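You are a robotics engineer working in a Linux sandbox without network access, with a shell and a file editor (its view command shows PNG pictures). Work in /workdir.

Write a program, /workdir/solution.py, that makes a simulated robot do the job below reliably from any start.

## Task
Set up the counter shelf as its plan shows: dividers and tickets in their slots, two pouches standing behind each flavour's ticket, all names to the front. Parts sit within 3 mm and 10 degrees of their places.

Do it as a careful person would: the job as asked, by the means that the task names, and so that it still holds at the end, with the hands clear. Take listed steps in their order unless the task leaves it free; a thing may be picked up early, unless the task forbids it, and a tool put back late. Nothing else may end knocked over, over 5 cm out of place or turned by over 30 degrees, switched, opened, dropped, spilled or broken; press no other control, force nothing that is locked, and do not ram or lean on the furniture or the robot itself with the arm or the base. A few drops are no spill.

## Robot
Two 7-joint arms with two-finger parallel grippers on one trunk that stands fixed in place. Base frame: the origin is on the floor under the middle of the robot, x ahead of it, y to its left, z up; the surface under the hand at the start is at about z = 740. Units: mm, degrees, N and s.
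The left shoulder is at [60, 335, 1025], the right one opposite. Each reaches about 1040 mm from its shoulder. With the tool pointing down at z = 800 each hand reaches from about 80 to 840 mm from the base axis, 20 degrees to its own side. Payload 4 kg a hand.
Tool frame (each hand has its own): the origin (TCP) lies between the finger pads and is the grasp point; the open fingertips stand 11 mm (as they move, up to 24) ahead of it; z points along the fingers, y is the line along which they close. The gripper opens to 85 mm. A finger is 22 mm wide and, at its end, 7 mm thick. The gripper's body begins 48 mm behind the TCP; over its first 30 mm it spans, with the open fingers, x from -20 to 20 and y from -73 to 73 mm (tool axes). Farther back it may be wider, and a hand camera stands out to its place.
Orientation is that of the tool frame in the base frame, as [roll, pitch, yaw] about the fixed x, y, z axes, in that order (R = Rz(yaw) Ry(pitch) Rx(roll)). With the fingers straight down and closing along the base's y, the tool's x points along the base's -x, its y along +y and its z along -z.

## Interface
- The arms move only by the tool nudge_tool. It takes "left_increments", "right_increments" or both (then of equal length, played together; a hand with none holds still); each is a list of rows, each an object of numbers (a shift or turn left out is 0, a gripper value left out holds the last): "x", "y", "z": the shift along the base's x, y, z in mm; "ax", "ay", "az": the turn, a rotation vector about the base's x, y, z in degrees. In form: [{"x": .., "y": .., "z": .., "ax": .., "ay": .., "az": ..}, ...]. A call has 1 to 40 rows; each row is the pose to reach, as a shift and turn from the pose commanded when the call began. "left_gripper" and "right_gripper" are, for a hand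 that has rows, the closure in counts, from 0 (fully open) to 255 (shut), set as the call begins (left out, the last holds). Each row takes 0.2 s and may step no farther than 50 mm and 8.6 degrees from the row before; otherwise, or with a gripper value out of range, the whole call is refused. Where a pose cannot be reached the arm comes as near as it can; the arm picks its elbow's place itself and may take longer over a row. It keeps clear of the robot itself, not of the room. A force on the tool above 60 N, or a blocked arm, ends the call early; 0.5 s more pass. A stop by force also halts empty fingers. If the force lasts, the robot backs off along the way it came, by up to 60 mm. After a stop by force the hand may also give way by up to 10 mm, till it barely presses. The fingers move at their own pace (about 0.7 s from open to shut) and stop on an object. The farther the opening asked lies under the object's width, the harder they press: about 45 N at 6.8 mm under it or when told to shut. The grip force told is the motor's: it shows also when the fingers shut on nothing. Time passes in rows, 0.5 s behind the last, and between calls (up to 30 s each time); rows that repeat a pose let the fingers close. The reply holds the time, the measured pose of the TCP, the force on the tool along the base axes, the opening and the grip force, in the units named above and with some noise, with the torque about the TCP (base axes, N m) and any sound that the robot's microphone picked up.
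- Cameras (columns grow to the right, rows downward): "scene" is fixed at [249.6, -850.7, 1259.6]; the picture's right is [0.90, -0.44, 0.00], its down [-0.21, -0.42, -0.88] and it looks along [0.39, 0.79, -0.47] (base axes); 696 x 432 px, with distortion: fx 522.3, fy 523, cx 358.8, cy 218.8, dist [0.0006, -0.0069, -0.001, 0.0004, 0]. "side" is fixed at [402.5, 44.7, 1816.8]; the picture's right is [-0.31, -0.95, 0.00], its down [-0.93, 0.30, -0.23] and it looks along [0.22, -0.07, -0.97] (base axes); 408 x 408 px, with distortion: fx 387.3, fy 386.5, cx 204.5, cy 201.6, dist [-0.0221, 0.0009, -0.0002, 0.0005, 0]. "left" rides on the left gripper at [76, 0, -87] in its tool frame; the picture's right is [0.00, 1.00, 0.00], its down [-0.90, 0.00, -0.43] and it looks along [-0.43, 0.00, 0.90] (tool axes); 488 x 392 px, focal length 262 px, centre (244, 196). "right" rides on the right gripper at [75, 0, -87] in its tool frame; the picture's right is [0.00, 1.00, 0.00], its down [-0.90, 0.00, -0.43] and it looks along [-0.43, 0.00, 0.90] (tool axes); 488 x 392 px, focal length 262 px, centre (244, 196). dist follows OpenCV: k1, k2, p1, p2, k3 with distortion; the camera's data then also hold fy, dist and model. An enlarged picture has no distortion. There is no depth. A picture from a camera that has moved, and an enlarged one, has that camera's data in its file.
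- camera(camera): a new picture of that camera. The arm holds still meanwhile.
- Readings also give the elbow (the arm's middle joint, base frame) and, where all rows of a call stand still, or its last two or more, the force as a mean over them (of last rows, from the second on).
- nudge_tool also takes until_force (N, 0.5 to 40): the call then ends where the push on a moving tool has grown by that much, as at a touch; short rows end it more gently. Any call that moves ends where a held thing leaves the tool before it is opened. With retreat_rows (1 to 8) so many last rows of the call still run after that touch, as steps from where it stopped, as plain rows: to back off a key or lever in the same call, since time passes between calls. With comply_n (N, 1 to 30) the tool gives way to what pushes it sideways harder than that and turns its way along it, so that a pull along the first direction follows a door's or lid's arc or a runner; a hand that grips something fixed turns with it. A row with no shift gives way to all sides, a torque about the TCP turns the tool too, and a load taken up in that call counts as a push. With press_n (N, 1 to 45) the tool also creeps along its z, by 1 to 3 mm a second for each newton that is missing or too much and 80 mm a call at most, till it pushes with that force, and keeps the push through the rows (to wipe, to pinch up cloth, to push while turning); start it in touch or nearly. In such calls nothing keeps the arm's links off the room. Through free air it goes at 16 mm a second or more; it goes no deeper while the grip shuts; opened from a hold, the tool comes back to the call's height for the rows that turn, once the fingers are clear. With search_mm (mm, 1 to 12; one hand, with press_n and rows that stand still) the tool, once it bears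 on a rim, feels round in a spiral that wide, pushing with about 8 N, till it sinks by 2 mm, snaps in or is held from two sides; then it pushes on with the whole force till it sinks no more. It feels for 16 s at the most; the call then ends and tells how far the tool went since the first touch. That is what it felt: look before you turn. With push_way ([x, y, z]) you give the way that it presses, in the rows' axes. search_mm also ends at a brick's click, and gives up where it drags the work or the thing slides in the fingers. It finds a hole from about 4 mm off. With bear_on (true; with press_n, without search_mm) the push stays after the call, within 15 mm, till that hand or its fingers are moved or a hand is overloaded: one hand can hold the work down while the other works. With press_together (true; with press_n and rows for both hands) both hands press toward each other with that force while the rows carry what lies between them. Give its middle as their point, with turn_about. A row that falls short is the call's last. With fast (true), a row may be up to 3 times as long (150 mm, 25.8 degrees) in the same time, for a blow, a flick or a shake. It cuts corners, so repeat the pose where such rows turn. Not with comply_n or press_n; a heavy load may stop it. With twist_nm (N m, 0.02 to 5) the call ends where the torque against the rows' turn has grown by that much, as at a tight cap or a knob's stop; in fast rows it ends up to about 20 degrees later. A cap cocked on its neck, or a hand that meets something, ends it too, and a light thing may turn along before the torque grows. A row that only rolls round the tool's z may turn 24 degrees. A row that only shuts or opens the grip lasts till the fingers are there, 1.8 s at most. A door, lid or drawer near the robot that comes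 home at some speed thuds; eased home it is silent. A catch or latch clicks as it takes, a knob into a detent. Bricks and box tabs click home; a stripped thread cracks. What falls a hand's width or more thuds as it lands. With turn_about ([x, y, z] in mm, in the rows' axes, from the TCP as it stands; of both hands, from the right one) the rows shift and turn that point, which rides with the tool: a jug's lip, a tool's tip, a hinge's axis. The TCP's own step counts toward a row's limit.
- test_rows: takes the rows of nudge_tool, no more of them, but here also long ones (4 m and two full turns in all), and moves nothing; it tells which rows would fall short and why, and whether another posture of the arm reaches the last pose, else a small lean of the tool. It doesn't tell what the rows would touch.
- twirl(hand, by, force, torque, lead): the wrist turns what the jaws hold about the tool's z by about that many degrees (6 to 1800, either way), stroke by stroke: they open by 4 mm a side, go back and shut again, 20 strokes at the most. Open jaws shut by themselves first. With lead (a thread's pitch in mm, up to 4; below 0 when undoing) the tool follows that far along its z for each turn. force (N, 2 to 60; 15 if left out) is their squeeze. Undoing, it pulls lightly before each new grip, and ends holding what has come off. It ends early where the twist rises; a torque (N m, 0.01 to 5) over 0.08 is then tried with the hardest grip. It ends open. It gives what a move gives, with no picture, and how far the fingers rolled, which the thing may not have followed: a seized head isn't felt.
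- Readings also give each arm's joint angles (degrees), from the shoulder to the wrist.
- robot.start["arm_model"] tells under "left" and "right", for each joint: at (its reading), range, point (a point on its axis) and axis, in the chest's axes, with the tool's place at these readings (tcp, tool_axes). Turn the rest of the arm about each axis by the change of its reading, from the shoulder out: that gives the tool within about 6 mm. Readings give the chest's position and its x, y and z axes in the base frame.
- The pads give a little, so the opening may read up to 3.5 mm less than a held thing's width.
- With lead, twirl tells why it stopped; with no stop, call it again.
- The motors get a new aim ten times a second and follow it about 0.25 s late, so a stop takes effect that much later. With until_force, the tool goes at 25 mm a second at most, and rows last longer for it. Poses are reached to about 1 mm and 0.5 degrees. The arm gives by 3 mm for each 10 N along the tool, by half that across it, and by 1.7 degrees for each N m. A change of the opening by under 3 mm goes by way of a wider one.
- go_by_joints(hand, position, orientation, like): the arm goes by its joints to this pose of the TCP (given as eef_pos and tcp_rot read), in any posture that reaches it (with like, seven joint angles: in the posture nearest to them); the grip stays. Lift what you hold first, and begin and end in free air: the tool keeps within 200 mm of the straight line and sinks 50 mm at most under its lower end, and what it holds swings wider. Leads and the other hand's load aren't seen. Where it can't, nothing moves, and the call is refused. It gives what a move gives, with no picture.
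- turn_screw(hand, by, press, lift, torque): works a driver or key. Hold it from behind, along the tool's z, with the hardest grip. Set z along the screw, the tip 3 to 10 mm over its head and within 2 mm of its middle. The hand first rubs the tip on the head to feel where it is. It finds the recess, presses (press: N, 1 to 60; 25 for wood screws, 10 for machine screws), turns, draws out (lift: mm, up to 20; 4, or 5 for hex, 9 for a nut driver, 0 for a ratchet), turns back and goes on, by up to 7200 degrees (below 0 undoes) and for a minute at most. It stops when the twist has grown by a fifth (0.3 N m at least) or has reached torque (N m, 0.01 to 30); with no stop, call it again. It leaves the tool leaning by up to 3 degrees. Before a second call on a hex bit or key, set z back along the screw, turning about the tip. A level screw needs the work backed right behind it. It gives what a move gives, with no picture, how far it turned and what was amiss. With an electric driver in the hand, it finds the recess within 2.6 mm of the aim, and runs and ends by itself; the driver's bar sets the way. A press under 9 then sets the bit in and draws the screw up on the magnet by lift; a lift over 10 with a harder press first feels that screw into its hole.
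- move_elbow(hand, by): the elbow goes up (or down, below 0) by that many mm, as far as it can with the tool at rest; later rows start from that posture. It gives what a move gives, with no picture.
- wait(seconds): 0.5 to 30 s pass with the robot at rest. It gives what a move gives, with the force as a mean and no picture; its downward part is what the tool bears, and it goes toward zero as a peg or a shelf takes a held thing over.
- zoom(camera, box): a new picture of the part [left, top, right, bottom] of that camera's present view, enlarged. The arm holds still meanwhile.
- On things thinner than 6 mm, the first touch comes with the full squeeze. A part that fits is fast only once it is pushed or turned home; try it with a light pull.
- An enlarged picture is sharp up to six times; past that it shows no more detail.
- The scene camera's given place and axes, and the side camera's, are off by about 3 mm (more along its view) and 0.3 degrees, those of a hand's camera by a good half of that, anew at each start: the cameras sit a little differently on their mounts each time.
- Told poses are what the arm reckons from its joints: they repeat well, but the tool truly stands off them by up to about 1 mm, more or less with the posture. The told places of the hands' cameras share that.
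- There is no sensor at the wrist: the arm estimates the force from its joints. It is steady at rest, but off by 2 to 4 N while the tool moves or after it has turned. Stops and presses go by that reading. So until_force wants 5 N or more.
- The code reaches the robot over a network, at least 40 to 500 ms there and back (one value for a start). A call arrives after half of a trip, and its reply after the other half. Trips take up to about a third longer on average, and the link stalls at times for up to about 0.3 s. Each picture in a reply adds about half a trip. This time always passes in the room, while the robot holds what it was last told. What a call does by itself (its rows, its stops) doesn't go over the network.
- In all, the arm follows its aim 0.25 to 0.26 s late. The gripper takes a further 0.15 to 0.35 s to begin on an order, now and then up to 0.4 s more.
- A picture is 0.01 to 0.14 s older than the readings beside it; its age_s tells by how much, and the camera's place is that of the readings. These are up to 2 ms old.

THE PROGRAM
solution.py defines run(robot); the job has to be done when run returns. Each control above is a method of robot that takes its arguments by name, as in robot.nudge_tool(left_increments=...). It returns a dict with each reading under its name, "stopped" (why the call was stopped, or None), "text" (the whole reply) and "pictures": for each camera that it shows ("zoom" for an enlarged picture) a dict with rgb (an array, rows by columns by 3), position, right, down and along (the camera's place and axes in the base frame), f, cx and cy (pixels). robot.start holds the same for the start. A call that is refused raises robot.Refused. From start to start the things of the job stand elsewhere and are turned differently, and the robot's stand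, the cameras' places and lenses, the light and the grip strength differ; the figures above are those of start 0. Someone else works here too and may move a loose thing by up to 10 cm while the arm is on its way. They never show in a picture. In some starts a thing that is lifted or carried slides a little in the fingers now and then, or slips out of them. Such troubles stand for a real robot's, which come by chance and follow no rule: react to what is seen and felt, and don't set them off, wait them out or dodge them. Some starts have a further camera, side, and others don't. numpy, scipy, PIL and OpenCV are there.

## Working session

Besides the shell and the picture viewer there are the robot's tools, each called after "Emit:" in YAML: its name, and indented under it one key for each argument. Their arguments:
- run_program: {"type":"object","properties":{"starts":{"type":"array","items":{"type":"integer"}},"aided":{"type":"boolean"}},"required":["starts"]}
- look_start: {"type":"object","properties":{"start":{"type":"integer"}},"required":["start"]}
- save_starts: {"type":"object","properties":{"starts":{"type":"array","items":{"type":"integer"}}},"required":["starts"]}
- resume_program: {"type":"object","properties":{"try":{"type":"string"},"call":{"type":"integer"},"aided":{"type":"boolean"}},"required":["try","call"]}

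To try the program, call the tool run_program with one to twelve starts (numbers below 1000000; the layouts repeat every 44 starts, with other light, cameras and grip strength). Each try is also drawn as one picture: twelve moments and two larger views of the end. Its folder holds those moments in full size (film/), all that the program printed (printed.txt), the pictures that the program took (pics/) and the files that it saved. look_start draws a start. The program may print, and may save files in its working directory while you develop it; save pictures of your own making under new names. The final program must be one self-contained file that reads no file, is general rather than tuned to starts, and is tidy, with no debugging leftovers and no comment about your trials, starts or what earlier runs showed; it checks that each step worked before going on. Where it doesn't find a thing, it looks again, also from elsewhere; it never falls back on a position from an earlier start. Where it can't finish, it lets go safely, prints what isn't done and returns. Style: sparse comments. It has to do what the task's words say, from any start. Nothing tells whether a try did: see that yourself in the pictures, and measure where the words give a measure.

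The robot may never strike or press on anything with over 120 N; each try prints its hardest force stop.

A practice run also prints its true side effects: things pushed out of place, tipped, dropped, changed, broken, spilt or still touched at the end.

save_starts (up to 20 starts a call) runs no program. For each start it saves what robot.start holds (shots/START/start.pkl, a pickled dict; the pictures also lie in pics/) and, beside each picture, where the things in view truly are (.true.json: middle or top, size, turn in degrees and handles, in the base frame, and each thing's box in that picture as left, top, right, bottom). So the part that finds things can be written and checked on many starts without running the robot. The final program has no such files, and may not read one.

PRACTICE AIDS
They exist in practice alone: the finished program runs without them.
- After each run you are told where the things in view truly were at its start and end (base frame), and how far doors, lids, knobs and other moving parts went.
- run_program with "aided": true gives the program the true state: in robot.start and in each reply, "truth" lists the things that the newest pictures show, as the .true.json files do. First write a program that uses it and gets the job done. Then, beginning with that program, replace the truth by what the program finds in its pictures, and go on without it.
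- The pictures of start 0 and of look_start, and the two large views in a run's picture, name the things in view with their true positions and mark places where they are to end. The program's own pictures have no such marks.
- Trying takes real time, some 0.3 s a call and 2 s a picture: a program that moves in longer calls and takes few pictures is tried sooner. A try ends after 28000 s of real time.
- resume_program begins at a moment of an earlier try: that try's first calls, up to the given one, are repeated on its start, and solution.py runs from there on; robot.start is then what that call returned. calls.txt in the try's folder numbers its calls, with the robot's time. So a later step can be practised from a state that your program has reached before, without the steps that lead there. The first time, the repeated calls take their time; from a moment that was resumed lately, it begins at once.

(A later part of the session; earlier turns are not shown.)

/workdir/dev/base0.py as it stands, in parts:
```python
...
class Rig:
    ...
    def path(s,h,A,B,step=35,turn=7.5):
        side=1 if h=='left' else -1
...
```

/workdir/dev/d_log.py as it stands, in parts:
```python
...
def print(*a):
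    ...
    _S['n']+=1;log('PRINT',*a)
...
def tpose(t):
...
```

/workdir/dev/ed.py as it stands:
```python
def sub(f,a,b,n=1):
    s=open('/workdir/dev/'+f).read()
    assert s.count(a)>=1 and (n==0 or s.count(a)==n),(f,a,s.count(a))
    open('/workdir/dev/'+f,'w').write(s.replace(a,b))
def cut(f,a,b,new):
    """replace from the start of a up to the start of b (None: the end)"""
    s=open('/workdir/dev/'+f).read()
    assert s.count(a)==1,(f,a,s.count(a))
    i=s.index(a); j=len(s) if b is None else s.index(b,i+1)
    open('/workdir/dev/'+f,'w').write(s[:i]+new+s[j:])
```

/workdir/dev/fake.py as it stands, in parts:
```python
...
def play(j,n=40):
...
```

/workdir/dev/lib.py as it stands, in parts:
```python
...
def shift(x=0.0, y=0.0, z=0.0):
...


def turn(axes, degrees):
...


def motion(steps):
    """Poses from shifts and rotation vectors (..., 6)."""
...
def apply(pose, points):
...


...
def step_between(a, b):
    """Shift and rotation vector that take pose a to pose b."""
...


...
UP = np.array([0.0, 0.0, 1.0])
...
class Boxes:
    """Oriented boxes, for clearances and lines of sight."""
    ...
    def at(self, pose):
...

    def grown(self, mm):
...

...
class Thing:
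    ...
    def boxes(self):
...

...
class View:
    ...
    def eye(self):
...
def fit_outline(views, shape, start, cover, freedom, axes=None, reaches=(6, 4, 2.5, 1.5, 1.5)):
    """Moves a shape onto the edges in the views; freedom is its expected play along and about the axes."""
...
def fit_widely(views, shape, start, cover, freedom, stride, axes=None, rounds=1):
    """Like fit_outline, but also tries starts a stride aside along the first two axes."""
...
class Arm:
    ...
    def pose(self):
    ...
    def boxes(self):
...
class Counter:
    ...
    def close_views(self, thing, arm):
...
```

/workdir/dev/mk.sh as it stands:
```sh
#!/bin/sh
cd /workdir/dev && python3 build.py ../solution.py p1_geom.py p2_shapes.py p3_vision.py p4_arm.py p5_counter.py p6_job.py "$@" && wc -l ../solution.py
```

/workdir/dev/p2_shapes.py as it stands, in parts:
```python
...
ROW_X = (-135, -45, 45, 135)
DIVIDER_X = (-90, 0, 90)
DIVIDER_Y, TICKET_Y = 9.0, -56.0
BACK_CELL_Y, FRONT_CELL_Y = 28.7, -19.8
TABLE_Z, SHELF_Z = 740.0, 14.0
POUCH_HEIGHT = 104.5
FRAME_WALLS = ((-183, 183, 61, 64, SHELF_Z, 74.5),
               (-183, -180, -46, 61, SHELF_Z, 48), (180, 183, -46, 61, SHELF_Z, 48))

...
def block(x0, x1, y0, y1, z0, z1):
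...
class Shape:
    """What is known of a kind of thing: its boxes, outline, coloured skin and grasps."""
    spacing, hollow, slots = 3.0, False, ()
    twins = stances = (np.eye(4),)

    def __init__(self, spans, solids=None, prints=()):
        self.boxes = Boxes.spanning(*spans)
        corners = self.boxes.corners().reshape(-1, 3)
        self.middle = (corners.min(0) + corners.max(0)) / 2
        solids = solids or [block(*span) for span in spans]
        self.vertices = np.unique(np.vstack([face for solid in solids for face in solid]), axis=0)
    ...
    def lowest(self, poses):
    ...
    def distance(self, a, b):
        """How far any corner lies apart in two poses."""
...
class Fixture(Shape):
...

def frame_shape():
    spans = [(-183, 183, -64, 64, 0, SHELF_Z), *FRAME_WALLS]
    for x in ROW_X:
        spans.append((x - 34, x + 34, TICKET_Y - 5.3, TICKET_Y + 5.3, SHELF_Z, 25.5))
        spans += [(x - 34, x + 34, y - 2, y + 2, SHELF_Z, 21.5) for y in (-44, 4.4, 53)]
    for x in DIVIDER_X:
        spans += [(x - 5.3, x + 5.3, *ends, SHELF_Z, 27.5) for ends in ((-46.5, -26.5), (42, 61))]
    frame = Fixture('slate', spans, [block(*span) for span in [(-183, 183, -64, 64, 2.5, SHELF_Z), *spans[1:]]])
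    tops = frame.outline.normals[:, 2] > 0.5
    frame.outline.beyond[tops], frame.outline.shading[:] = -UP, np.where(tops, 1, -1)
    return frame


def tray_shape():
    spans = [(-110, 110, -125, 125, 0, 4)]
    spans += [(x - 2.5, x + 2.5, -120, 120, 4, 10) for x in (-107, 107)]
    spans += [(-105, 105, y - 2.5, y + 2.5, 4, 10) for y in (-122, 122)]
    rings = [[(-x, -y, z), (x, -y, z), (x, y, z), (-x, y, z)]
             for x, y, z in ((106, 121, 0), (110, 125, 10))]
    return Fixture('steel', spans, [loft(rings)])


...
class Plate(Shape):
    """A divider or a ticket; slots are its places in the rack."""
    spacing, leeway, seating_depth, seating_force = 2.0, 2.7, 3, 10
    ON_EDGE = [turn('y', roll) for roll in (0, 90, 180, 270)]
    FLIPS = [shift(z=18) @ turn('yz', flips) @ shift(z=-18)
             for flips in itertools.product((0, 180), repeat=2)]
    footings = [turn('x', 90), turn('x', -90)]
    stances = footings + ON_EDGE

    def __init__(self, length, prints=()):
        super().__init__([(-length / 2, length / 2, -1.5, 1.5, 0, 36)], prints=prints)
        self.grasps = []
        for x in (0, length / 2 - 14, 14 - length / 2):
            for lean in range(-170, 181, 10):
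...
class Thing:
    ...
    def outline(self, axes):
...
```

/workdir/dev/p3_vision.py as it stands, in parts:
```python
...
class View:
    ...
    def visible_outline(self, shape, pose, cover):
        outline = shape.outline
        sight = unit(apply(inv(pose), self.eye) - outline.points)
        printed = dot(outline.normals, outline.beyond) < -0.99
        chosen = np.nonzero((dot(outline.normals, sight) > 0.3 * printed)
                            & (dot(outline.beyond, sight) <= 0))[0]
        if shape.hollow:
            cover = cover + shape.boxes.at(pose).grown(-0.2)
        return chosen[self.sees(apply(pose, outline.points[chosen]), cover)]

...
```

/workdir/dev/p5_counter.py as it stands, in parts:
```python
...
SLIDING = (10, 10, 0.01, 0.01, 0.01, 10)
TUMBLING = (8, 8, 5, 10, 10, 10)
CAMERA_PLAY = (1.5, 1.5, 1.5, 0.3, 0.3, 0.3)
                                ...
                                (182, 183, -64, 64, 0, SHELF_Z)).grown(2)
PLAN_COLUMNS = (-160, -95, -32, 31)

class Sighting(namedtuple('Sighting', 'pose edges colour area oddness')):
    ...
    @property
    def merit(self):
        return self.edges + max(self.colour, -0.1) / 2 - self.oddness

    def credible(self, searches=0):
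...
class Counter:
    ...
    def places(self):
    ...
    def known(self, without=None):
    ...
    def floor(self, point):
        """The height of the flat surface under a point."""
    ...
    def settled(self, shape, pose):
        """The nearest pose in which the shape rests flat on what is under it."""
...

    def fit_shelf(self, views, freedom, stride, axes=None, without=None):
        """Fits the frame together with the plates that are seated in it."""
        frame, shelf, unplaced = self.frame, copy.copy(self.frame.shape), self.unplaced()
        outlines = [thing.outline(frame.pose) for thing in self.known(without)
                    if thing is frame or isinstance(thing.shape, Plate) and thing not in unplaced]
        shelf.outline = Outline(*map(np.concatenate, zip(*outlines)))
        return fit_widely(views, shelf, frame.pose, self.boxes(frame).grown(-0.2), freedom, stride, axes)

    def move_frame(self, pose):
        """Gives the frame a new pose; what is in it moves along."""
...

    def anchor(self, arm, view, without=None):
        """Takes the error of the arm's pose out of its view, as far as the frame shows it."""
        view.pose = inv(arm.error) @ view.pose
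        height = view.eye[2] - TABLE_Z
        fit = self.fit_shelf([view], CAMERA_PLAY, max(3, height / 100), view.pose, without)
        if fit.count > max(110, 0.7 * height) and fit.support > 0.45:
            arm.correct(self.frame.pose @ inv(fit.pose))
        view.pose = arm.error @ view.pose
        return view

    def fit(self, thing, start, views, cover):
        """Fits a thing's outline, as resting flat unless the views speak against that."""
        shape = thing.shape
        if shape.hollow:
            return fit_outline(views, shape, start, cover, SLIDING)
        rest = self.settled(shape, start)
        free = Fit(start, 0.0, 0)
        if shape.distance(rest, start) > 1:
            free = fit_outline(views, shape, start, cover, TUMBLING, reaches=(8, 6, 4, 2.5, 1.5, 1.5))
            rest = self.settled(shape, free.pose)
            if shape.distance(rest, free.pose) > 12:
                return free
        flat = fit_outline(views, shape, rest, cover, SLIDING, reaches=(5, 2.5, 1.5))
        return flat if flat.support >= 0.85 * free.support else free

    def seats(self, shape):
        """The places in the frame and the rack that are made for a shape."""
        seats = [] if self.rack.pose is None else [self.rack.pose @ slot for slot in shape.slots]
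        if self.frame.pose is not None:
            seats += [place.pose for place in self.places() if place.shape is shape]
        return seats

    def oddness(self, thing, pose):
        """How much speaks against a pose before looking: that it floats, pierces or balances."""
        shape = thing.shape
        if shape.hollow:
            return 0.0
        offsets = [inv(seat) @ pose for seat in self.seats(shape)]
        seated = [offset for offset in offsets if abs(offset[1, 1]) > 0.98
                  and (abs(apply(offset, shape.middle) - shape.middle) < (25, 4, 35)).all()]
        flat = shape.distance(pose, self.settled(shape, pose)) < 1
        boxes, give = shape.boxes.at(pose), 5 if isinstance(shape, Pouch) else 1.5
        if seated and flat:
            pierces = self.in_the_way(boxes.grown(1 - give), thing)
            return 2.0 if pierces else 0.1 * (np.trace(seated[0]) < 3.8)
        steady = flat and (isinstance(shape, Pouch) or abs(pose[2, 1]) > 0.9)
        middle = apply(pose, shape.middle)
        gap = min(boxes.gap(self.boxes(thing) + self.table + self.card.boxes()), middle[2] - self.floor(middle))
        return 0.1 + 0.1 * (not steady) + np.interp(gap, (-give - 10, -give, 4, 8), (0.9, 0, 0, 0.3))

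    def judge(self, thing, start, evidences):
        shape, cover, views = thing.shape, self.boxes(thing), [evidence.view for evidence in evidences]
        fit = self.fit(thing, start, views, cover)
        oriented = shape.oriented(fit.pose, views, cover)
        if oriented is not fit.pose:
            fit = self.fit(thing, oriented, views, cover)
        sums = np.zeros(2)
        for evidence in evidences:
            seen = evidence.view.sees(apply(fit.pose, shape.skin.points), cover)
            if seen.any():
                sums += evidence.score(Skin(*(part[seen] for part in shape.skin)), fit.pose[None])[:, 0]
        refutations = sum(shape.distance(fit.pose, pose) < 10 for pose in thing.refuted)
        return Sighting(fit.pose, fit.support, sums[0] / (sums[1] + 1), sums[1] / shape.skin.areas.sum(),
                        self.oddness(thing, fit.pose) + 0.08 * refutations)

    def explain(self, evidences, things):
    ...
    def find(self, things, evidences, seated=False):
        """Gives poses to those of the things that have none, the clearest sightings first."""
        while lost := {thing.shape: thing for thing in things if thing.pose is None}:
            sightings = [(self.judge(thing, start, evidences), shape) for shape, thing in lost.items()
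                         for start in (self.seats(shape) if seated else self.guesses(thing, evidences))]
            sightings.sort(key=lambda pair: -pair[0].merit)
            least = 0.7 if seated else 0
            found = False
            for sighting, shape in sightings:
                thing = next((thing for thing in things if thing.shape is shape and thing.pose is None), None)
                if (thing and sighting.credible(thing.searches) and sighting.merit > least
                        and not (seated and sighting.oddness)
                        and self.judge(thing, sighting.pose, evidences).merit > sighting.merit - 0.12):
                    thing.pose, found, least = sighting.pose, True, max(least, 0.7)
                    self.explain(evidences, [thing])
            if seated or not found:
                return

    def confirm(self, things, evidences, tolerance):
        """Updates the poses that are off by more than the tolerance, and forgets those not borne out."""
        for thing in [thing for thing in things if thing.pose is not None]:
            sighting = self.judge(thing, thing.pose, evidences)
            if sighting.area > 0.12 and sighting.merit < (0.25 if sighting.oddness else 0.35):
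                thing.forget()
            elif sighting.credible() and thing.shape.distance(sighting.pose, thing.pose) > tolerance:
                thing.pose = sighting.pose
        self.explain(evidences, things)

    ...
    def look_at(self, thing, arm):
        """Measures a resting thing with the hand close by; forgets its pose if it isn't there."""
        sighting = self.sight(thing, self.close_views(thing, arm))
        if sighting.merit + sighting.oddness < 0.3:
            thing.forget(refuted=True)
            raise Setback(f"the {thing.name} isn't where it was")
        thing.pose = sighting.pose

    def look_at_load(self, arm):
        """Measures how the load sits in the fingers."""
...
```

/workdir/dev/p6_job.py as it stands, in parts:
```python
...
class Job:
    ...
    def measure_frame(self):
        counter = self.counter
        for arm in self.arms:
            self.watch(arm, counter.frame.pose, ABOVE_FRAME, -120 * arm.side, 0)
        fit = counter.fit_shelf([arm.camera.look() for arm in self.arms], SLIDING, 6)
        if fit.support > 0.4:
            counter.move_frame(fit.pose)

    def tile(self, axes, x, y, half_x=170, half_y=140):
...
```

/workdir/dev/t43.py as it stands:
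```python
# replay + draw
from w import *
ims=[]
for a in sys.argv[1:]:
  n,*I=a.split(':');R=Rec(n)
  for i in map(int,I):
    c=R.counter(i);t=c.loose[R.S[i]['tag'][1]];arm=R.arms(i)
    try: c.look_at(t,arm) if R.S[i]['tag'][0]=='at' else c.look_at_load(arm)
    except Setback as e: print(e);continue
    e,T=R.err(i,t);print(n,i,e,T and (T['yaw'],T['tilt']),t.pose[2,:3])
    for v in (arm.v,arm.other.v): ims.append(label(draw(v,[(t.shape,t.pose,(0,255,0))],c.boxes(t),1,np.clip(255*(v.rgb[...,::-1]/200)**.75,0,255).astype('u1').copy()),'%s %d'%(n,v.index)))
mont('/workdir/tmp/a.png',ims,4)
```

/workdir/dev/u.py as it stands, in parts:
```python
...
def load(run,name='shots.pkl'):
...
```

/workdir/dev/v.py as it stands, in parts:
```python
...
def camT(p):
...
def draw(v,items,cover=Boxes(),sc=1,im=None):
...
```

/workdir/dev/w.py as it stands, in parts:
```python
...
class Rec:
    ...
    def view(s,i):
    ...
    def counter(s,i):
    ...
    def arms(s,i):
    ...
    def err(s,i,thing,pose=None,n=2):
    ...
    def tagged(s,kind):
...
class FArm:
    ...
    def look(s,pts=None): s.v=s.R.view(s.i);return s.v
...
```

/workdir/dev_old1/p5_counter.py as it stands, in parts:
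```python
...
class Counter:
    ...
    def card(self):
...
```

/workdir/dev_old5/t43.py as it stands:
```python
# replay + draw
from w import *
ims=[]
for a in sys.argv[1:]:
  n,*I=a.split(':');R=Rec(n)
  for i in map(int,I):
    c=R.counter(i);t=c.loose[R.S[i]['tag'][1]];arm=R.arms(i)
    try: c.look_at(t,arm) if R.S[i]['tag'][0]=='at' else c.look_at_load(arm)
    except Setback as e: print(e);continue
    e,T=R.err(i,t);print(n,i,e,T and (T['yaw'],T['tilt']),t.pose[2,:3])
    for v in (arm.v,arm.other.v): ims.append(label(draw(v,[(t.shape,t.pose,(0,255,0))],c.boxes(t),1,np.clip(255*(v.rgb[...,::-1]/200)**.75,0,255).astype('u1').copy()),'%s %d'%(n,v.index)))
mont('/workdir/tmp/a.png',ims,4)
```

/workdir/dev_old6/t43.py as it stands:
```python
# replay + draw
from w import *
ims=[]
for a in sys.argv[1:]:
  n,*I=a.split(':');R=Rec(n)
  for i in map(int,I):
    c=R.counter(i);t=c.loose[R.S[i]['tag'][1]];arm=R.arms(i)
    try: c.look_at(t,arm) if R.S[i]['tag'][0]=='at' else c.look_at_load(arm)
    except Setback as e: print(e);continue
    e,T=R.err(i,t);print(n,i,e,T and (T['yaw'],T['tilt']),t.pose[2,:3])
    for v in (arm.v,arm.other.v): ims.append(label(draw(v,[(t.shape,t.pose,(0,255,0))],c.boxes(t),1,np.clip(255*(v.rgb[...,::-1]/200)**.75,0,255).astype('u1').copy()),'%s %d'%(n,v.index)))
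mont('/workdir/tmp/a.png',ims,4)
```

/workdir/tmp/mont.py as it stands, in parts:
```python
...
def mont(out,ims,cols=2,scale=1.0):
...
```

View /workdir/start0/pics/000_side.png

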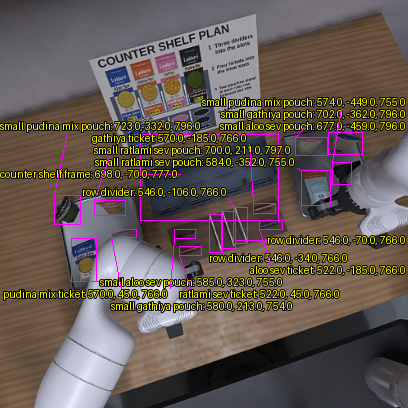

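```bash
cd /workdir/dev && python3 - <<'E'
from ed import *
sub('p2_shapes.py',"BACK_CELL_Y, FRONT_CELL_Y = 28.7, -19.8","BACK_CELL_Y, FRONT_CELL_Y = 28.0, -20.0")
sub('p2_shapes.py',"""FRAME_WALLS = ((-183, 183, 61, 64, SHELF_Z, 74.5),
               (-183, -180, -46, 61, SHELF_Z, 48), (180, 183, -46, 61, SHELF_Z, 48))""",
"""FRAME_WALLS = ((-183, 183, 61, 64, 2.5, 74.5), (-183, -180, -45, 63.5, 2.5, 47.7), (180, 183, -45, 63.5, 2.5, 47.7))""")
cut('p2_shapes.py',"def frame_shape","def tray_shape",'''def frame_shape():
    spans = list(FRAME_WALLS)
    for x in ROW_X:
        spans.append((x - 34, x + 34, TICKET_Y - 5.5, TICKET_Y + 5.5, SHELF_Z, 25.8))
        spans += [(x - 34, x + 34, y - 1.9, y + 1.9, SHELF_Z, 21.5) for y in (-44, 4, 52)]
    for x in DIVIDER_X:
        spans += [(x - 5.3, x + 5.3, *ends, SHELF_Z, 27.8) for ends in ((-46, -26.8), (43.3, 61))]
    frame = Fixture('slate', [(-183, 183, -64, 64, 0, SHELF_Z), *spans],
                    [block(*span) for span in [(-182.3, 182.3, -63.8, 63, 2.5, 13.3), *spans]])
    tops = frame.outline.normals[:, 2] > 0.5
    frame.outline.beyond[tops], frame.outline.shading[:] = -UP, np.where(tops, 1, -1)
    return frame


''')
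sub('p6_job.py',"""        fit = counter.fit_shelf([arm.camera.look() for arm in self.arms], SLIDING, 6)
        if fit.support > 0.4:
            counter.move_frame(fit.pose)
""","""        counter.refit_frame([arm.camera.look() for arm in self.arms])
""")
sub('p5_counter.py',"""    def anchor(self""","""    def refit_frame(self, views):
        fits = [self.fit_shelf(view, SLIDING, 6) for view in views]
        steps = [step_between(np.eye(4), inv(self.frame.pose) @ fit.pose) for fit in fits if fit.support > 0.35]
        if steps:
            self.move_frame(self.frame.pose @ motion(np.mean(steps, 0)))

    def anchor(self""")
sub('p5_counter.py',"def fit_shelf(self, views,","def fit_shelf(self, view,")
sub('p5_counter.py',"return fit_widely(views, shelf,","return fit_widely([view], shelf,")
sub('p5_counter.py',"self.fit_shelf([view], CAM","self.fit_shelf(view, CAM")
E
cat > t41.py <<'E'
# in-frame look_at / look_at_load replay with fresh anchors and a fresh frame
from w import *
import pickle
rows=[]
exec(sys.argv[2])
for n in sys.argv[3:]:
    R=Rec(n);c=R.counter(5);c.refit_frame([R.view(4),R.view(5)]);F=c.frame.pose
    for kind in ('at','load'):
      for i in R.tagged(kind):
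        c=R.counter(i);t=c.loose[R.S[i]['tag'][1]];arm=R.arms(i);c.move_frame(F)
        if kind=='load': t.pose=arm.pose@inv(arm.grasp.tool)
        m=apply(inv(c.frame.pose),t.pose[:3,3])
        if abs(m[0])>170 or not -62<m[1]<60 or m[2]>45 or kind=='load' and m[2]<25: continue
        e0=arm.error,arm.other.error
        try: c.look_at(t,arm) if kind=='at' else c.look_at_load(arm)
        except Setback: print('lost',n,i);continue
        rows.append((n[9:],i,kind,t.name,R.err(i,t)[0],m,e0[0] is not arm.error,e0[1] is not arm.other.error))
pickle.dump(rows,open('/workdir/tmp/fr%s.pkl'%sys.argv[1],'wb'))
E
cat > t42.py <<'E'
import pickle,sys,numpy as np
np.set_printoptions(precision=2,suppress=True,linewidth=170)
for f in sys.argv[1:]:
  rows=sum((pickle.load(open('/workdir/tmp/fr%s%s.pkl'%(f,k),'rb')) for k in '12'),[]);print('==',f)
  for kind in ('load','at'):
    for k in ('divider','ticket','aloo sev pouch','ratlami sev pouch','gathiya pouch','pudina mix pouch','pouch'):
        L=[r for r in rows if r[2]==kind and k in r[3] and np.isfinite(r[4]).all()];E=np.array([r[4] for r in L])
        print(kind,k[:7],len(L),E.mean(0),E.std(0),'anch',np.mean([r[6:] for r in L],0),[(r[0],r[1]) for r in L if abs(r[4][:2]).max()>2] if k!='pouch' else '')
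E
python3 - <<'E'
from w import *
import os
for n in sorted(os.listdir('/workdir/runs')):
    if n>='012' and os.path.exists('/workdir/runs/%s/shots.pkl'%n):
        R=Rec(n);T=[(*t['centre'][:2],t['yaw']) for p in R.S for t in p['truth'] or () if 'frame' in t['name']]
        print(n,len(R.S),sorted(set(T),key=T.index))
E
```

```text
012_start0 706 [(698.0, -70.0, -90.0)]
012_start1 720 [(648.0, -120.0, -90.0)]
012_start2 732 [(698.0, -20.0, -90.0)]
012_start3 658 [(648.0, -120.0, -90.0)]
012_start4 304 [(648.0, 30.0, -90.0)]
012_start5 604 [(698.0, -20.0, -90.0)]
012_start6 542 [(648.0, 80.0, -90.0)]
012_start8 556 [(748.0, -120.0, -90.0)]
013_start1 78 [(648.0, -120.0, -90.0)]
013_start6 46 [(648.0, 80.0, -90.0)]
014_start10 200 [(748.0, -20.0, -90.0)]
014_start11 204 [(742.0, 75.0, -91.0)]
014_start6 186 [(648.0, 80.0, -90.0)]
015_start11 486 [(742.0, 75.0, -91.0)]
015_start12 444 [(693.0, -31.0, -89.0)]
015_start13 378 [(648.0, 30.0, -90.0)]
015_start14 818 [(648.0, -70.0, -90.0)]
015_start15 710 [(748.0, -20.0, -90.0)]
015_start16 1152 [(748.0, -70.0, -90.0)]
015_start17 738 [(748.0, -20.0, -90.0)]
015_start20 500 [(691.0, -75.0, -90.0)]
015_start21 964 [(698.0, -20.0, -90.0)]
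```

```bash
cd /workdir/dev && export OMP_NUM_THREADS=1 OPENBLAS_NUM_THREADS=1; time (python3 t41.py a1 pass 014_start10 015_start13 015_start16 & sleep 2; python3 t41.py a2 pass 014_start6 015_start17 015_start21; wait); python3 t42.py a
```

```text
== a
load divider 14 [-0.32 -0.23  0.05] [0.63 0.59 0.64] anch [1. 1.] []
load ticket 34 [0.6  0.17 1.55] [1.83 0.41 2.2 ] anch [1.   0.71] [('17', 128), ('21', 96), ('21', 122), ('21', 548), ('21', 552), ('21', 556), ('21', 560), ('21', 562), ('21', 564), ('21', 568), ('21', 570), ('21', 650)]
load aloo se 16 [-0.21 -0.27 -0.56] [0.71 0.65 0.87] anch [0.81 0.81] [('16', 818)]
load ratlami 13 [-0.52  0.3  -0.17] [0.51 0.59 0.51] anch [0.92 0.92] []
load gathiya 11 [ 0.04  0.54 -0.27] [0.34 0.56 0.19] anch [0.82 1.  ] []
load pudina  11 [-0.05  1.36 -0.61] [0.6  0.87 0.99] anch [0.73 0.64] [('21', 344)]
load pouch 51 [-0.2   0.4  -0.41] [0.61 0.89 0.75] anch [0.82 0.84] 
at divider 15 [ 0.01 -0.12  0.  ] [0.49 0.27 0.  ] anch [1. 1.] []
at ticket 20 [ 0.17 -0.28  0.  ] [1.41 0.72 0.  ] anch [1.   0.95] [('17', 96), ('17', 132), ('21', 544)]
at aloo se 20 [ 0.37 -0.43  0.25] [0.61 0.59 0.  ] anch [1. 1.] []
at ratlami 15 [-0.52  0.05 -0.75] [0.52 0.49 0.  ] anch [1.   0.87] []
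at gathiya 13 [ 0.57  0.47 -0.35] [0.71 0.53 1.12] anch [0.92 1.  ] [('16', 350)]
at pudina  13 [0.24 0.21 0.25] [0.57 0.7  0.  ] anch [1.   0.77] []
at pouch 61 [ 0.17  0.02 -0.12] [0.73 0.67 0.67] anch [0.98 0.92] 
real	1m59.052s
user	3m41.304s
sys	0m1.358s
```

```bash
cd /workdir/dev && python3 - <<'E'
import pickle,numpy as np
np.set_printoptions(precision=1,suppress=True)
rows=sum((pickle.load(open('/workdir/tmp/fra%s.pkl'%k,'rb')) for k in '12'),[])
print(*['%s:%d %s %s %s;'%(r[0],r[1],r[2],r[3][:4],r[4]) for r in rows if 'ticket' in r[3]])
E
python3 t43.py 015_start17:96:132 015_start21:96:548
```

```text
13:78 at aloo [ 0.3 -0.6 -0. ]; 13:90 at ratl [-0.4  0.  -0. ]; 13:102 at gath [-0.2  0.4  0. ]; 13:114 at pudi [-0.3 -0.6  0. ]; 13:70 load aloo [0.8 0.2 2.9]; 13:74 load aloo [-0.7  0.1  0.5]; 13:86 load ratl [-1.2  0.5  0.2]; 13:98 load gath [-0.2 -0.3 -1.5]; 13:110 load pudi [-1.   0.6  0.4]; 16:74 at aloo [ 0.4 -0.5  0. ]; 16:86 at ratl [-0.6  0.2  0. ]; 16:98 at gath [-0.2  0.1 -0. ]; 16:110 at pudi [ 1.2  1.1 -0. ]; 16:70 load aloo [ 0.7  0.5 -0.4]; 16:82 load ratl [ 0.1 -0.4  0.1]; 16:94 load gath [-0.4 -0.  -0.5]; 16:106 load pudi [ 0.   0.1 -0.3]; 17:96 at aloo [ 2.8 -0.5  0. ]; 17:108 at ratl [-0.4  0.5  0. ]; 17:120 at gath [-0.2  0.4  0. ]; 17:132 at pudi [-3.3 -1.7 -0. ]; 17:88 load aloo [ 0.3 -0.  -0. ]; 17:90 load aloo [-0.7  1.2 -1.3]; 17:92 load aloo [-1.   1.4  0. ]; 17:104 load ratl [-0.4  0.6 -0.4]; 17:116 load gath [-1.1 -0.3  1.6]; 17:128 load pudi [-2.7 -0.   2. ]; 21:74 at aloo [ 0.7 -0.3  0. ]; 21:102 at ratl [-0.2 -0.1  0. ]; 21:114 at gath [ 0. -0.  0.]; 21:126 at pudi [-1.1 -0.7 -0. ]; 21:544 at ratl [ 4.1 -1.6  0. ]; 21:654 at ratl [0.3 0.2 0. ]; 21:860 at gath [ 0.2 -1.7  0. ]; 21:868 at gath [ 0.1 -0.3  0. ]; 21:70 load aloo [-0.7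 -0.5  0. ]; 21:82 load ratl [1.1 0.3 2.3]; 21:86 load ratl [-0.5 -0.1 -0.9]; 21:90 load ratl [ 0.3  0.3 -0. ]; 21:94 load ratl [0.3 0.2 0.5]; 21:96 load ratl [ 2.1 -0.2  1.7]; 21:98 load ratl [-0.6 -0.1 -0.2]; 21:110 load gath [0.  0.4 0.4]; 21:122 load pudi [-2.3 -0.2  2.6]; 21:548 load ratl [ 2.2 -0.   4.2]; 21:552 load ratl [ 2.7 -0.1  4.4]; 21:556 load ratl [2.7 0.4 4.5]; 21:560 load ratl [ 3.2 -0.1  5.4]; 21:562 load ratl [6.1 0.2 7. ]; 21:564 load ratl [ 2.2 -0.1  4.9]; 21:568 load ratl [2.9 0.1 4.6]; 21:570 load ratl [2.4 0.1 4.1]; 21:650 load ratl [3.6 0.6 3.6]; 21:864 load gath [0.3 0.4 0.6];
015_start17 96 [ 2.46 -0.07  0.  ] (-89.0, 0) [-0.  0.  1.]
015_start17 132 [-1.83 -2.14  0.  ] (-89.0, 0) [ 0. -0.  1.]
015_start21 96 [ 2.33 -0.44  1.77] (-90.0, 3) [-0.  0.  1.]
015_start21 548 [ 2.36 -0.28  4.22] (-90.0, 5) [-0.  0.  1.]
```

View /workdir/tmp/a.png

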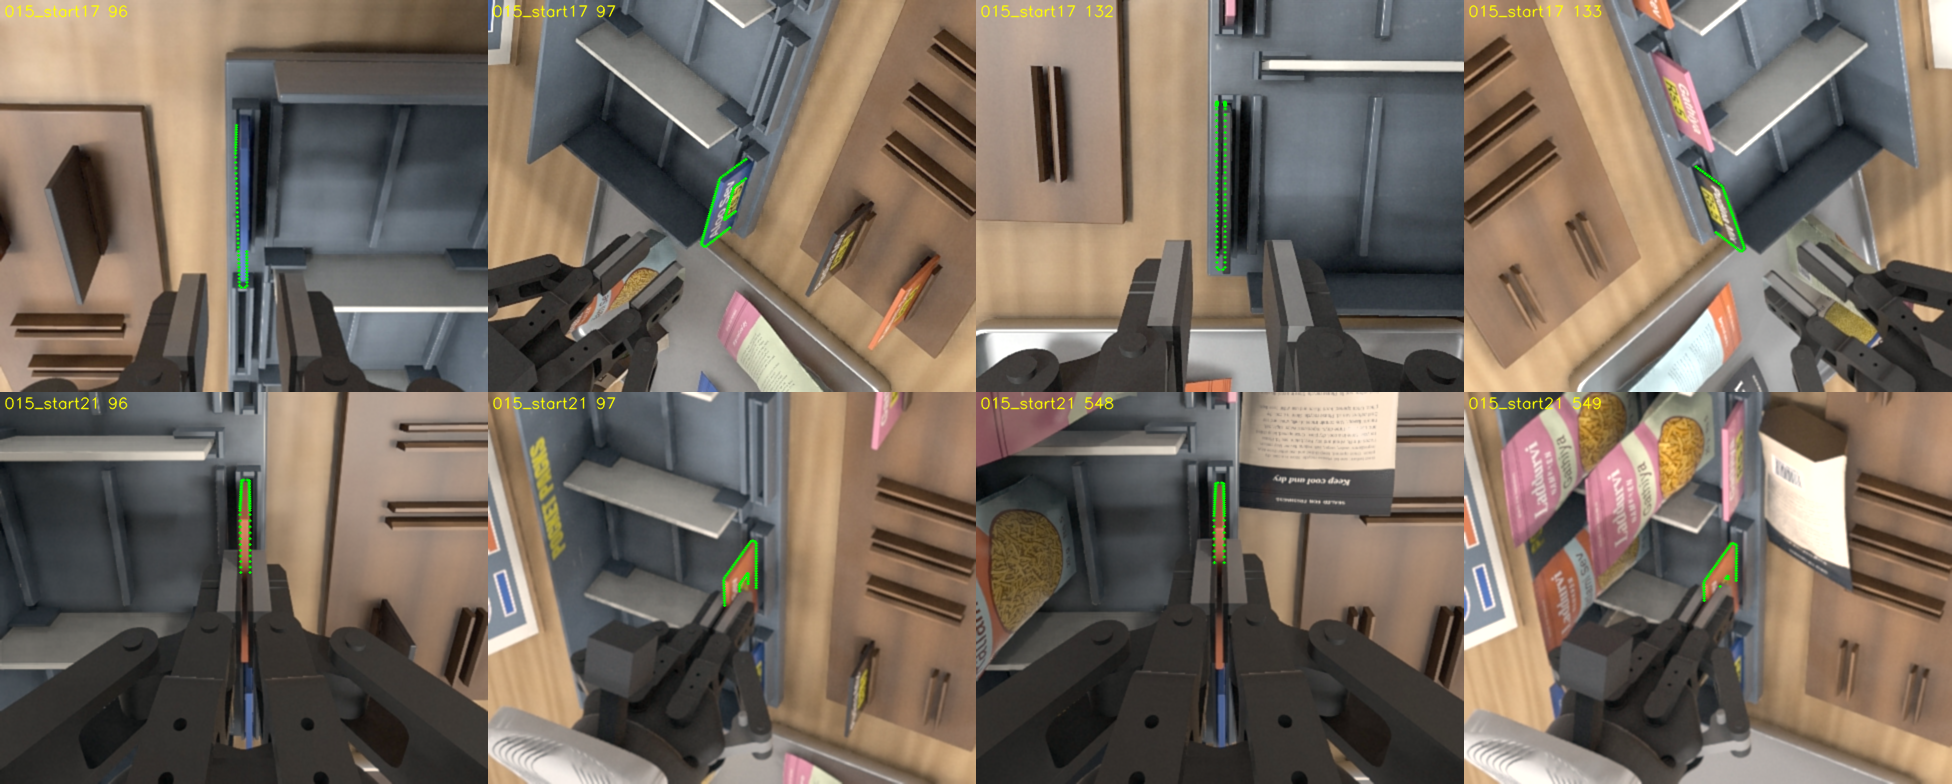

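```bash
cd /workdir/dev && cat > t61.py <<'E'
# pad calibration versus the mean anchor in camera axes
from w import *
import os
for n in sys.argv[1:]:
    R=Rec(n);F=R.frame();c=R.counter(29);c.move_frame(F)
    for cam in ('left','right'):
        p=next(p for p in R.S[2:] if p['cam']==cam);corr=inv(camT(p))@p['pose'];A=[]
        for i in [i for i in (2,3,4,5,6,7,8,9,12,13,14,15,26,27) if R.S[i]['cam']==cam]:
            v=R.view(i);r=R.S[i]['reading'];tool=shift(*r[cam+'_eef_pos'])@turn('xyz',r[cam+'_tcp_rot']);v.pose=camT(R.S[i])@corr
            fit=c.fit_shelf(v,(6,6,6,1.2,1.2,1.2),4,v.pose)
            A.append(step_between(np.eye(4),inv(v.pose)@F@inv(fit.pose)@v.pose))
        print(n[:3],n[9:],cam[0],'pads',step_between(np.eye(4),corr)[[0,1,2,5]],'left over',np.median(A,0),'sd',np.std(A,0)[[0,1,2,5]].round(1))
E
export OMP_NUM_THREADS=1 OPENBLAS_NUM_THREADS=1; (python3 t61.py 014_start10 015_start13 015_start16 015_start14 > ../tmp/o1 & sleep 2; python3 t61.py 014_start6 015_start17 015_start21 015_start15 >../tmp/o2; wait); cat ../tmp/o1 ../tmp/o2
```

```text
014 10 l pads [-1.49 -1.36 -1.8  -0.16] left over [ 0.01 -0.15 -0.85  0.07  0.14  0.07] sd [0.3 0.2 0.2 0.1]
014 10 r pads [ 0.35  1.11 -4.81 -0.05] left over [-0.09  0.32 -0.12 -0.02 -0.   -0.08] sd [0.1 0.2 0.2 0. ]
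015 13 l pads [ 0.65  0.62 -0.07  0.18] left over [ 0.01 -0.33  0.11  0.07 -0.06  0.05] sd [0.2 0.9 0.5 0. ]
015 13 r pads [ 1.48  0.79 -0.02  0.06] left over [-1.06  0.31 -0.56 -0.02 -0.04 -0.31] sd [1.2 0.4 0.6 0.1]
015 16 l pads [ 0.23 -0.74 -1.4  -0.18] left over [-0.47 -0.28 -0.23  0.11 -0.09 -0.11] sd [0.2 0.5 0.2 0.1]
015 16 r pads [-0.47  2.58  2.57 -0.2 ] left over [-0.63 -0.36 -0.36 -0.03 -0.08 -0.07] sd [0.3 0.8 0.3 0.1]
015 14 l pads [-0.52  1.78  1.71  0.14] left over [-0.23 -0.36 -0.51  0.08 -0.04 -0.03] sd [0.2 0.2 0.3 0.1]
015 14 r pads [ 0.45  0.63 -0.05 -0.28] left over [-0.27  0.22  0.29  0.03 -0.14  0.08] sd [0.6 0.2 0.4 0.1]
014 6 l pads [ 0.85  0.35  3.76 -0.26] left over [ 0.07 -0.44 -1.33  0.16 -0.01  0.11] sd [0.1 0.2 0.4 0. ]
014 6 r pads [ 0.6  -0.68  1.54 -0.09] left over [-0.56  0.11 -0.02 -0.03 -0.16 -0.07] sd [0.3 0.2 0.4 0. ]
015 17 l pads [ 0.05 -0.41 -2.01  0.03] left over [ 0.83  0.69 -1.29 -0.05  0.33  0.01] sd [0.3 0.4 0.4 0.1]
015 17 r pads [-2.56  0.84  0.81 -0.23] left over [ 0.73 -0.15 -0.2  -0.13 -0.09  0.2 ] sd [0.5 0.6 0.4 0. ]
015 21 l pads [ 0.78  0.21 -2.52 -0.02] left over [ 0.02  0.09 -0.92 -0.01  0.17 -0.03] sd [0.1 0.4 0.1 0.1]
015 21 r pads [-0.41 -1.48 -0.09  0.02] left over [-0.48 -0.04 -1.11 -0.03 -0.32  0.05] sd [0.4 0.4 0.5 0.1]
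015 15 l pads [ 1.51 -1.    4.38  0.23] left over [-0.33  0.31 -0.18  0.01 -0.02 -0.1 ] sd [0.1 0.3 0.3 0. ]
015 15 r pads [-0.36 -0.01  0.49  0.24] left over [-0.08  0.32 -0.08  0.12 -0.02 -0.12] sd [0.1 0.2 0.4 0.1]
```

```bash
cd /workdir/dev && cat > t62.py <<'E'
from w import *
ims=[]
for a in sys.argv[1:]:
  n,*I=a.split(':');R=Rec(n);F=R.frame()
  for i in map(int,I):
    c=R.counter(i);t=c.loose[R.S[i]['tag'][1]];arm=R.arms(i);c.move_frame(F)
    vs=c.close_views(t,arm);T=tpose(R.err(i,t)[1]);print('start err',R.err(i,t)[0])
    for V in ([vs[0]],[vs[1]],vs):
        for s in (t.pose,T):
            f=c.fit(t,s,V,c.boxes(t));print(len(V),R.err(i,t,f.pose)[0],'%.2f'%f.support,f.count,end=' | ')
        print()
    for v in vs:
        im=cv2.resize(np.clip(255*(v.rgb[...,::-1]/200)**.75,0,255).astype('u1'),None,fx=2,fy=2,interpolation=cv2.INTER_CUBIC)
        draw(v,[(t.shape,T,(0,255,0))],c.boxes(t),2,im);draw(v,[(c.frame.shape,F,(0,0,255))],c.boxes(c.frame),2,im);ims.append(im)
mont('/workdir/tmp/a.png',ims,2)
E
python3 t62.py 015_start17:96
```

```text
start err [ 0.89 -0.15  0.  ]
1 [ 3.45 -0.58  0.  ] 0.91 56 | 1 [-0.12 -0.62 -0.  ] 0.93 56 | 
1 [ 1.77 -0.42 -0.  ] 0.95 75 | 1 [ 1.68 -0.4  -0.  ] 0.96 75 | 
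2 [ 2.88 -0.56  0.  ] 0.91 139 | 2 [ 2.   -0.56  0.  ] 0.91 139 | 
```

View /workdir/tmp/a.png

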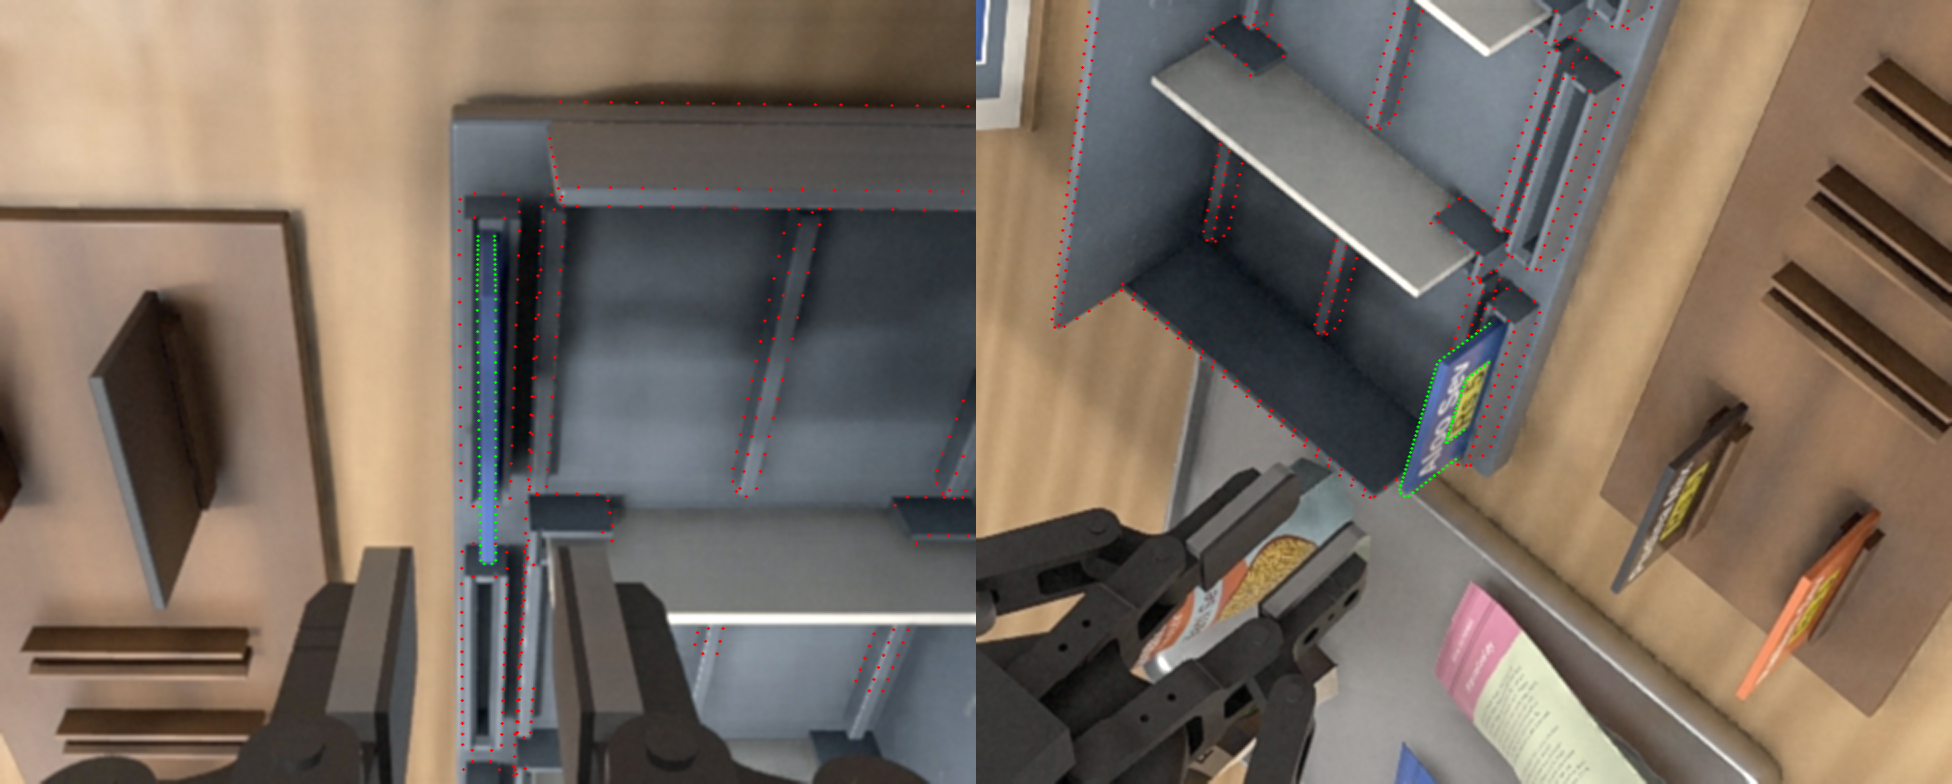

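```bash
cd /workdir/dev && python3 - <<'E'
from ed import *
sub('p2_shapes.py',"(-182.3, 182.3, -63.8, 63, 2.5, 13.3)","(-182.1, 182.1, -63.8, 63, 2.5, 13.4)")
sub('p3_vision.py',"shape.boxes.at(pose).grown(-0.2)","shape.boxes.at(pose).grown(-0.7)")
sub('p5_counter.py',"fit.count > max(110, 0.7 * height) and fit.support > 0.45","fit.count > max(XA, XB * height) and fit.support > XC")
sub('p5_counter.py',"PLAN_COLUMNS = ","XA, XB, XC = 110, 0.7, 0.45\nPLAN_COLUMNS = ")
E
python3 t62.py 015_start17:96:132
cat > ev.sh <<'E'
export OMP_NUM_THREADS=1 OPENBLAS_NUM_THREADS=1; python3 t41.py ${1}1 "$2" 014_start10 015_start13 015_start16 015_start14 & sleep 2; python3 t41.py ${1}2 "$2" 014_start6 015_start17 015_start21 015_start15; wait; python3 t42.py $1 | tr -d "' " | sed 's/\[/ [/g'
E
sed -i 's/ | tr -d.*//' ev.sh; sh ev.sh a pass
```

```text
start err [ 0.89 -0.15  0.  ]
1 [ 3.48 -0.65  0.  ] 0.91 56 | 1 [-0.08 -0.69 -0.  ] 0.93 56 | 
1 [ 1.78 -0.42 -0.  ] 0.95 75 | 1 [ 1.68 -0.4  -0.  ] 0.96 75 | 
2 [ 3.02 -0.61  0.  ] 0.91 139 | 2 [ 2.33 -0.62  0.  ] 0.90 139 | 
start err [-0.37  0.08  0.  ]
1 [ 0.25 -1.97  0.  ] 0.72 86 | 1 [-1.5  -2.08 -0.  ] 0.55 98 | 
1 [-0.15  0.1   0.  ] 0.66 56 | 1 [-0.11  0.09 -0.  ] 0.67 56 | 
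2 [-2.86 -2.01 -0.  ] 0.64 142 | 2 [-3.71 -1.97 -0.  ] 0.53 165 | 
== a
load divider 17 [-0.31 -0.12 -0.07] [0.6  0.62 0.55] anch [1. 1.] []
load ticket 34 [0.07 0.09 0.77] [1.03 0.41 1.43] anch [1.   0.97] [('17', 128), ('21', 96), ('21', 122), ('21', 562)]
load aloo se 16 [-0.21 -0.24 -0.41] [0.71 0.64 0.92] anch [0.81 0.81] [('16', 818)]
load ratlami 13 [-0.53  0.33 -0.15] [0.49 0.6  0.52] anch [0.92 0.92] []
load gathiya 11 [ 0.04  0.55 -0.24] [0.33 0.55 0.2 ] anch [0.82 1.  ] []
load pudina  11 [-0.04  1.33 -0.62] [0.6  0.82 1.  ] anch [0.73 0.64] [('21', 344)]
load pouch 51 [-0.2   0.41 -0.35] [0.61 0.87 0.77] anch [0.82 0.84] 
at divider 22 [ 0.03 -0.05  0.01] [0.43 0.27 0.13] anch [1. 1.] []
at ticket 20 [ 0.21 -0.29  0.  ] [1.49 0.7  0.  ] anch [1.   0.95] [('16', 110), ('17', 96), ('21', 544)]
at aloo se 20 [ 0.35 -0.36  0.25] [0.62 0.56 0.  ] anch [1. 1.] []
at ratlami 15 [-0.53  0.03 -0.75] [0.56 0.5  0.  ] anch [1. 1.] []
at gathiya 13 [ 0.63  0.36 -0.09] [0.65 0.5  0.65] anch [0.92 1.  ] [('16', 350)]
at pudina  13 [0.29 0.12 0.25] [0.54 0.71 0.  ] anch [1.   0.92] []
at pouch 61 [ 0.18 -0.01 -0.07] [0.73 0.63 0.51] anch [0.98 0.98] 
```

```bash
cd /workdir/dev && python3 - <<'E'
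from ed import *
cut('p5_counter.py',"    def fit(self, thing","    def judge(",'''    def seats(self, shape):
        """The places in the rack and the frame that are made for a shape."""
        seats = [] if self.rack.pose is None else [self.rack.pose @ slot for slot in shape.slots]
        return seats + [place.pose for place in self.places() if place.shape is shape]

    def fit_flat(self, shape, start, views, cover):
        """Fits a shape as resting flat; a slot of the frame leaves a plate hardly any play."""
        rest = self.settled(shape, start)
        for place, flip in itertools.product(self.places(), shape.flips):
            if place.shape is shape and shape.distance(rest, place.pose @ flip) < 5:
                return fit_outline(views, shape, place.pose @ flip, cover, SLOTTED, reaches=(2.5, 1.5))
        return fit_outline(views, shape, rest, cover, SLIDING, reaches=(5, 2.5, 1.5))

    def fit(self, shape, start, views, cover):
        """Fits a shape's outline, as resting flat unless the views speak against that."""
        if shape.hollow:
            return fit_outline(views, shape, start, cover, SLIDING)
        flats = []
        if shape.distance(self.settled(shape, start), start) < 1:
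            flats.append(self.fit_flat(shape, start, views, cover))
            if not 0.25 < flats[0].support < 0.8:
                return flats[0]
        free = fit_outline(views, shape, start, cover, TUMBLING, reaches=(8, 6, 4, 2.5, 1.5, 1.5))
        if not flats or shape.distance(flats[0].pose, free.pose) > 4:
            flats.append(self.fit_flat(shape, free.pose, views, cover))
        flat = max(flats, key=lambda fit: fit.support)
        favour = np.interp(shape.distance(flat.pose, free.pose), (3, 12), (1.2, 1.08))
        return flat if favour * flat.support >= free.support else free

    def oddness(self, thing, pose):
        """How much speaks against a pose before looking: that it floats, pierces or balances."""
        shape, middle = thing.shape, apply(pose, thing.shape.middle)
        if shape.hollow:
            return 0.0
        others = [other for other in self.known(thing) if other in self.loose]
        if any(type(other.shape) is type(shape) and shape.distance(other.pose, pose @ flip) < 12
               for other in others for flip in shape.flips or shape.twins):
            return 1.0
        flat = shape.distance(pose, self.settled(shape, pose)) < 1
        boxes, give = shape.boxes.at(pose), 5 if isinstance(shape, Pouch) else 1.5
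        for offset in (inv(seat) @ pose for seat in self.seats(shape)):
            aside = abs(apply(offset, shape.middle) - shape.middle)[:2]
            if abs(offset[1, 1]) > 0.97 and (aside < (25, 6)).all() and abs(shape.lowest(offset)) < 3:
                gap = boxes.gap(sum((other.boxes() for other in others), Boxes()))
                return 0.1 * (np.trace(offset) < 3.8) + 0.05 * (not flat) + 0.5 * (gap < -give)
        steady = flat and (isinstance(shape, Pouch) or abs(pose[2, 1]) > 0.9)
        gap = min(boxes.gap(self.boxes(thing) + self.table + self.card.boxes()), middle[2] - self.floor(middle))
        return 0.1 + 0.1 * (not steady) + np.interp(gap, (-give - 10, -give, 4, 8), (0.9, 0, 0, 0.3))

''')
sub('p5_counter.py',"self.fit(thing, start","self.fit(shape, start")
sub('p5_counter.py',"self.fit(thing, oriented","self.fit(shape, oriented")
sub('p5_counter.py',"TUMBLING = ","SLOTTED = (0.3, 0.3, 0.01, 0.01, 0.01, 0.3)\nTUMBLING = ")
sub('p5_counter.py',"sighting.merit < (0.25 if sighting.oddness else 0.35):","sighting.looks < np.clip(0.25 + sighting.oddness, 0.35, 0.65):")
sub('p5_counter.py',"""    def merit(self):
        return self.edges + max(self.colour, -0.1) / 2 - self.oddness
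""","""    def looks(self):
        return self.edges + max(self.colour, -0.1) / 2

    @property
    def merit(self):
        return self.looks - self.oddness
""")
sub('p5_counter.py',"sighting.merit + sighting.oddness < 0.3","sighting.looks < 0.3")
sub('p5_counter.py',"not (seated and sighting.oddness)","not (seated and sighting.oddness > 0.07)")
sub('p2_shapes.py',"FLIPS","flips",0)
sub('p2_shapes.py',"""turn('yz', flips) @ shift(z=-18)
             for flips in""","""turn('yz', angles) @ shift(z=-18)
             for angles in""")
sub('p2_shapes.py',"spacing, hollow, slots = 3.0, False, ()","spacing, hollow, slots, flips = 3.0, False, (), ()")
E
cat t45.py; grep -h SURVEY ../runs/015_start13/log.txt | cut -c1-80
```

```text
# survey replay: RUN:first:last ; glance replay: RUN:i
from w import *
for a in sys.argv[1:]:
    n,*I=a.split(':');R=Rec(n);I=list(map(int,I));i=I[0];c=R.counter(i);t0=time.time()
    before={t:t.pose for t in c.fixtures+c.loose};print('==',a,'missing',[t.name for t in c.missing()])
    def av(k): a=FArm(R,k);return c.anchor(a,a.look())
    if len(I)==2:
        V=[av(k) for k in range(*I) if R.S[k]['f']>263];c.take_stock(V,4,True);m=I[1]-i
    else:
        watched=c.fixtures[1:]+c.unplaced();m=2
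        ev=c.evidences([av(i),av(i+1)],[t for t in c.known() if t not in watched]);c.confirm(watched,ev,10)
    for t,b in before.items():
        if t.pose is not b: print('  ',t.name,'LOST' if t.pose is None else (apply(inv(c.frame.pose),t.middle()).round(),t.pose[2,:3],R.err(i,t,n=m)[0]))
    print('  missing',[t.name for t in c.missing()],round(time.time()-t0))
SURVEY 4-30 t106 cpu 60 frame moved 3.3 missing []
SURVEY 158-184 t810 cpu 23 frame moved 1.4 missing []
SURVEY 272-298 t1339 cpu 21 frame moved 0.5 missing []
SURVEY 302-328 t1460 cpu 20 frame moved 0.2 missing []
SURVEY 364-378 t1681 cpu 7 frame moved 0.6 missing []
```

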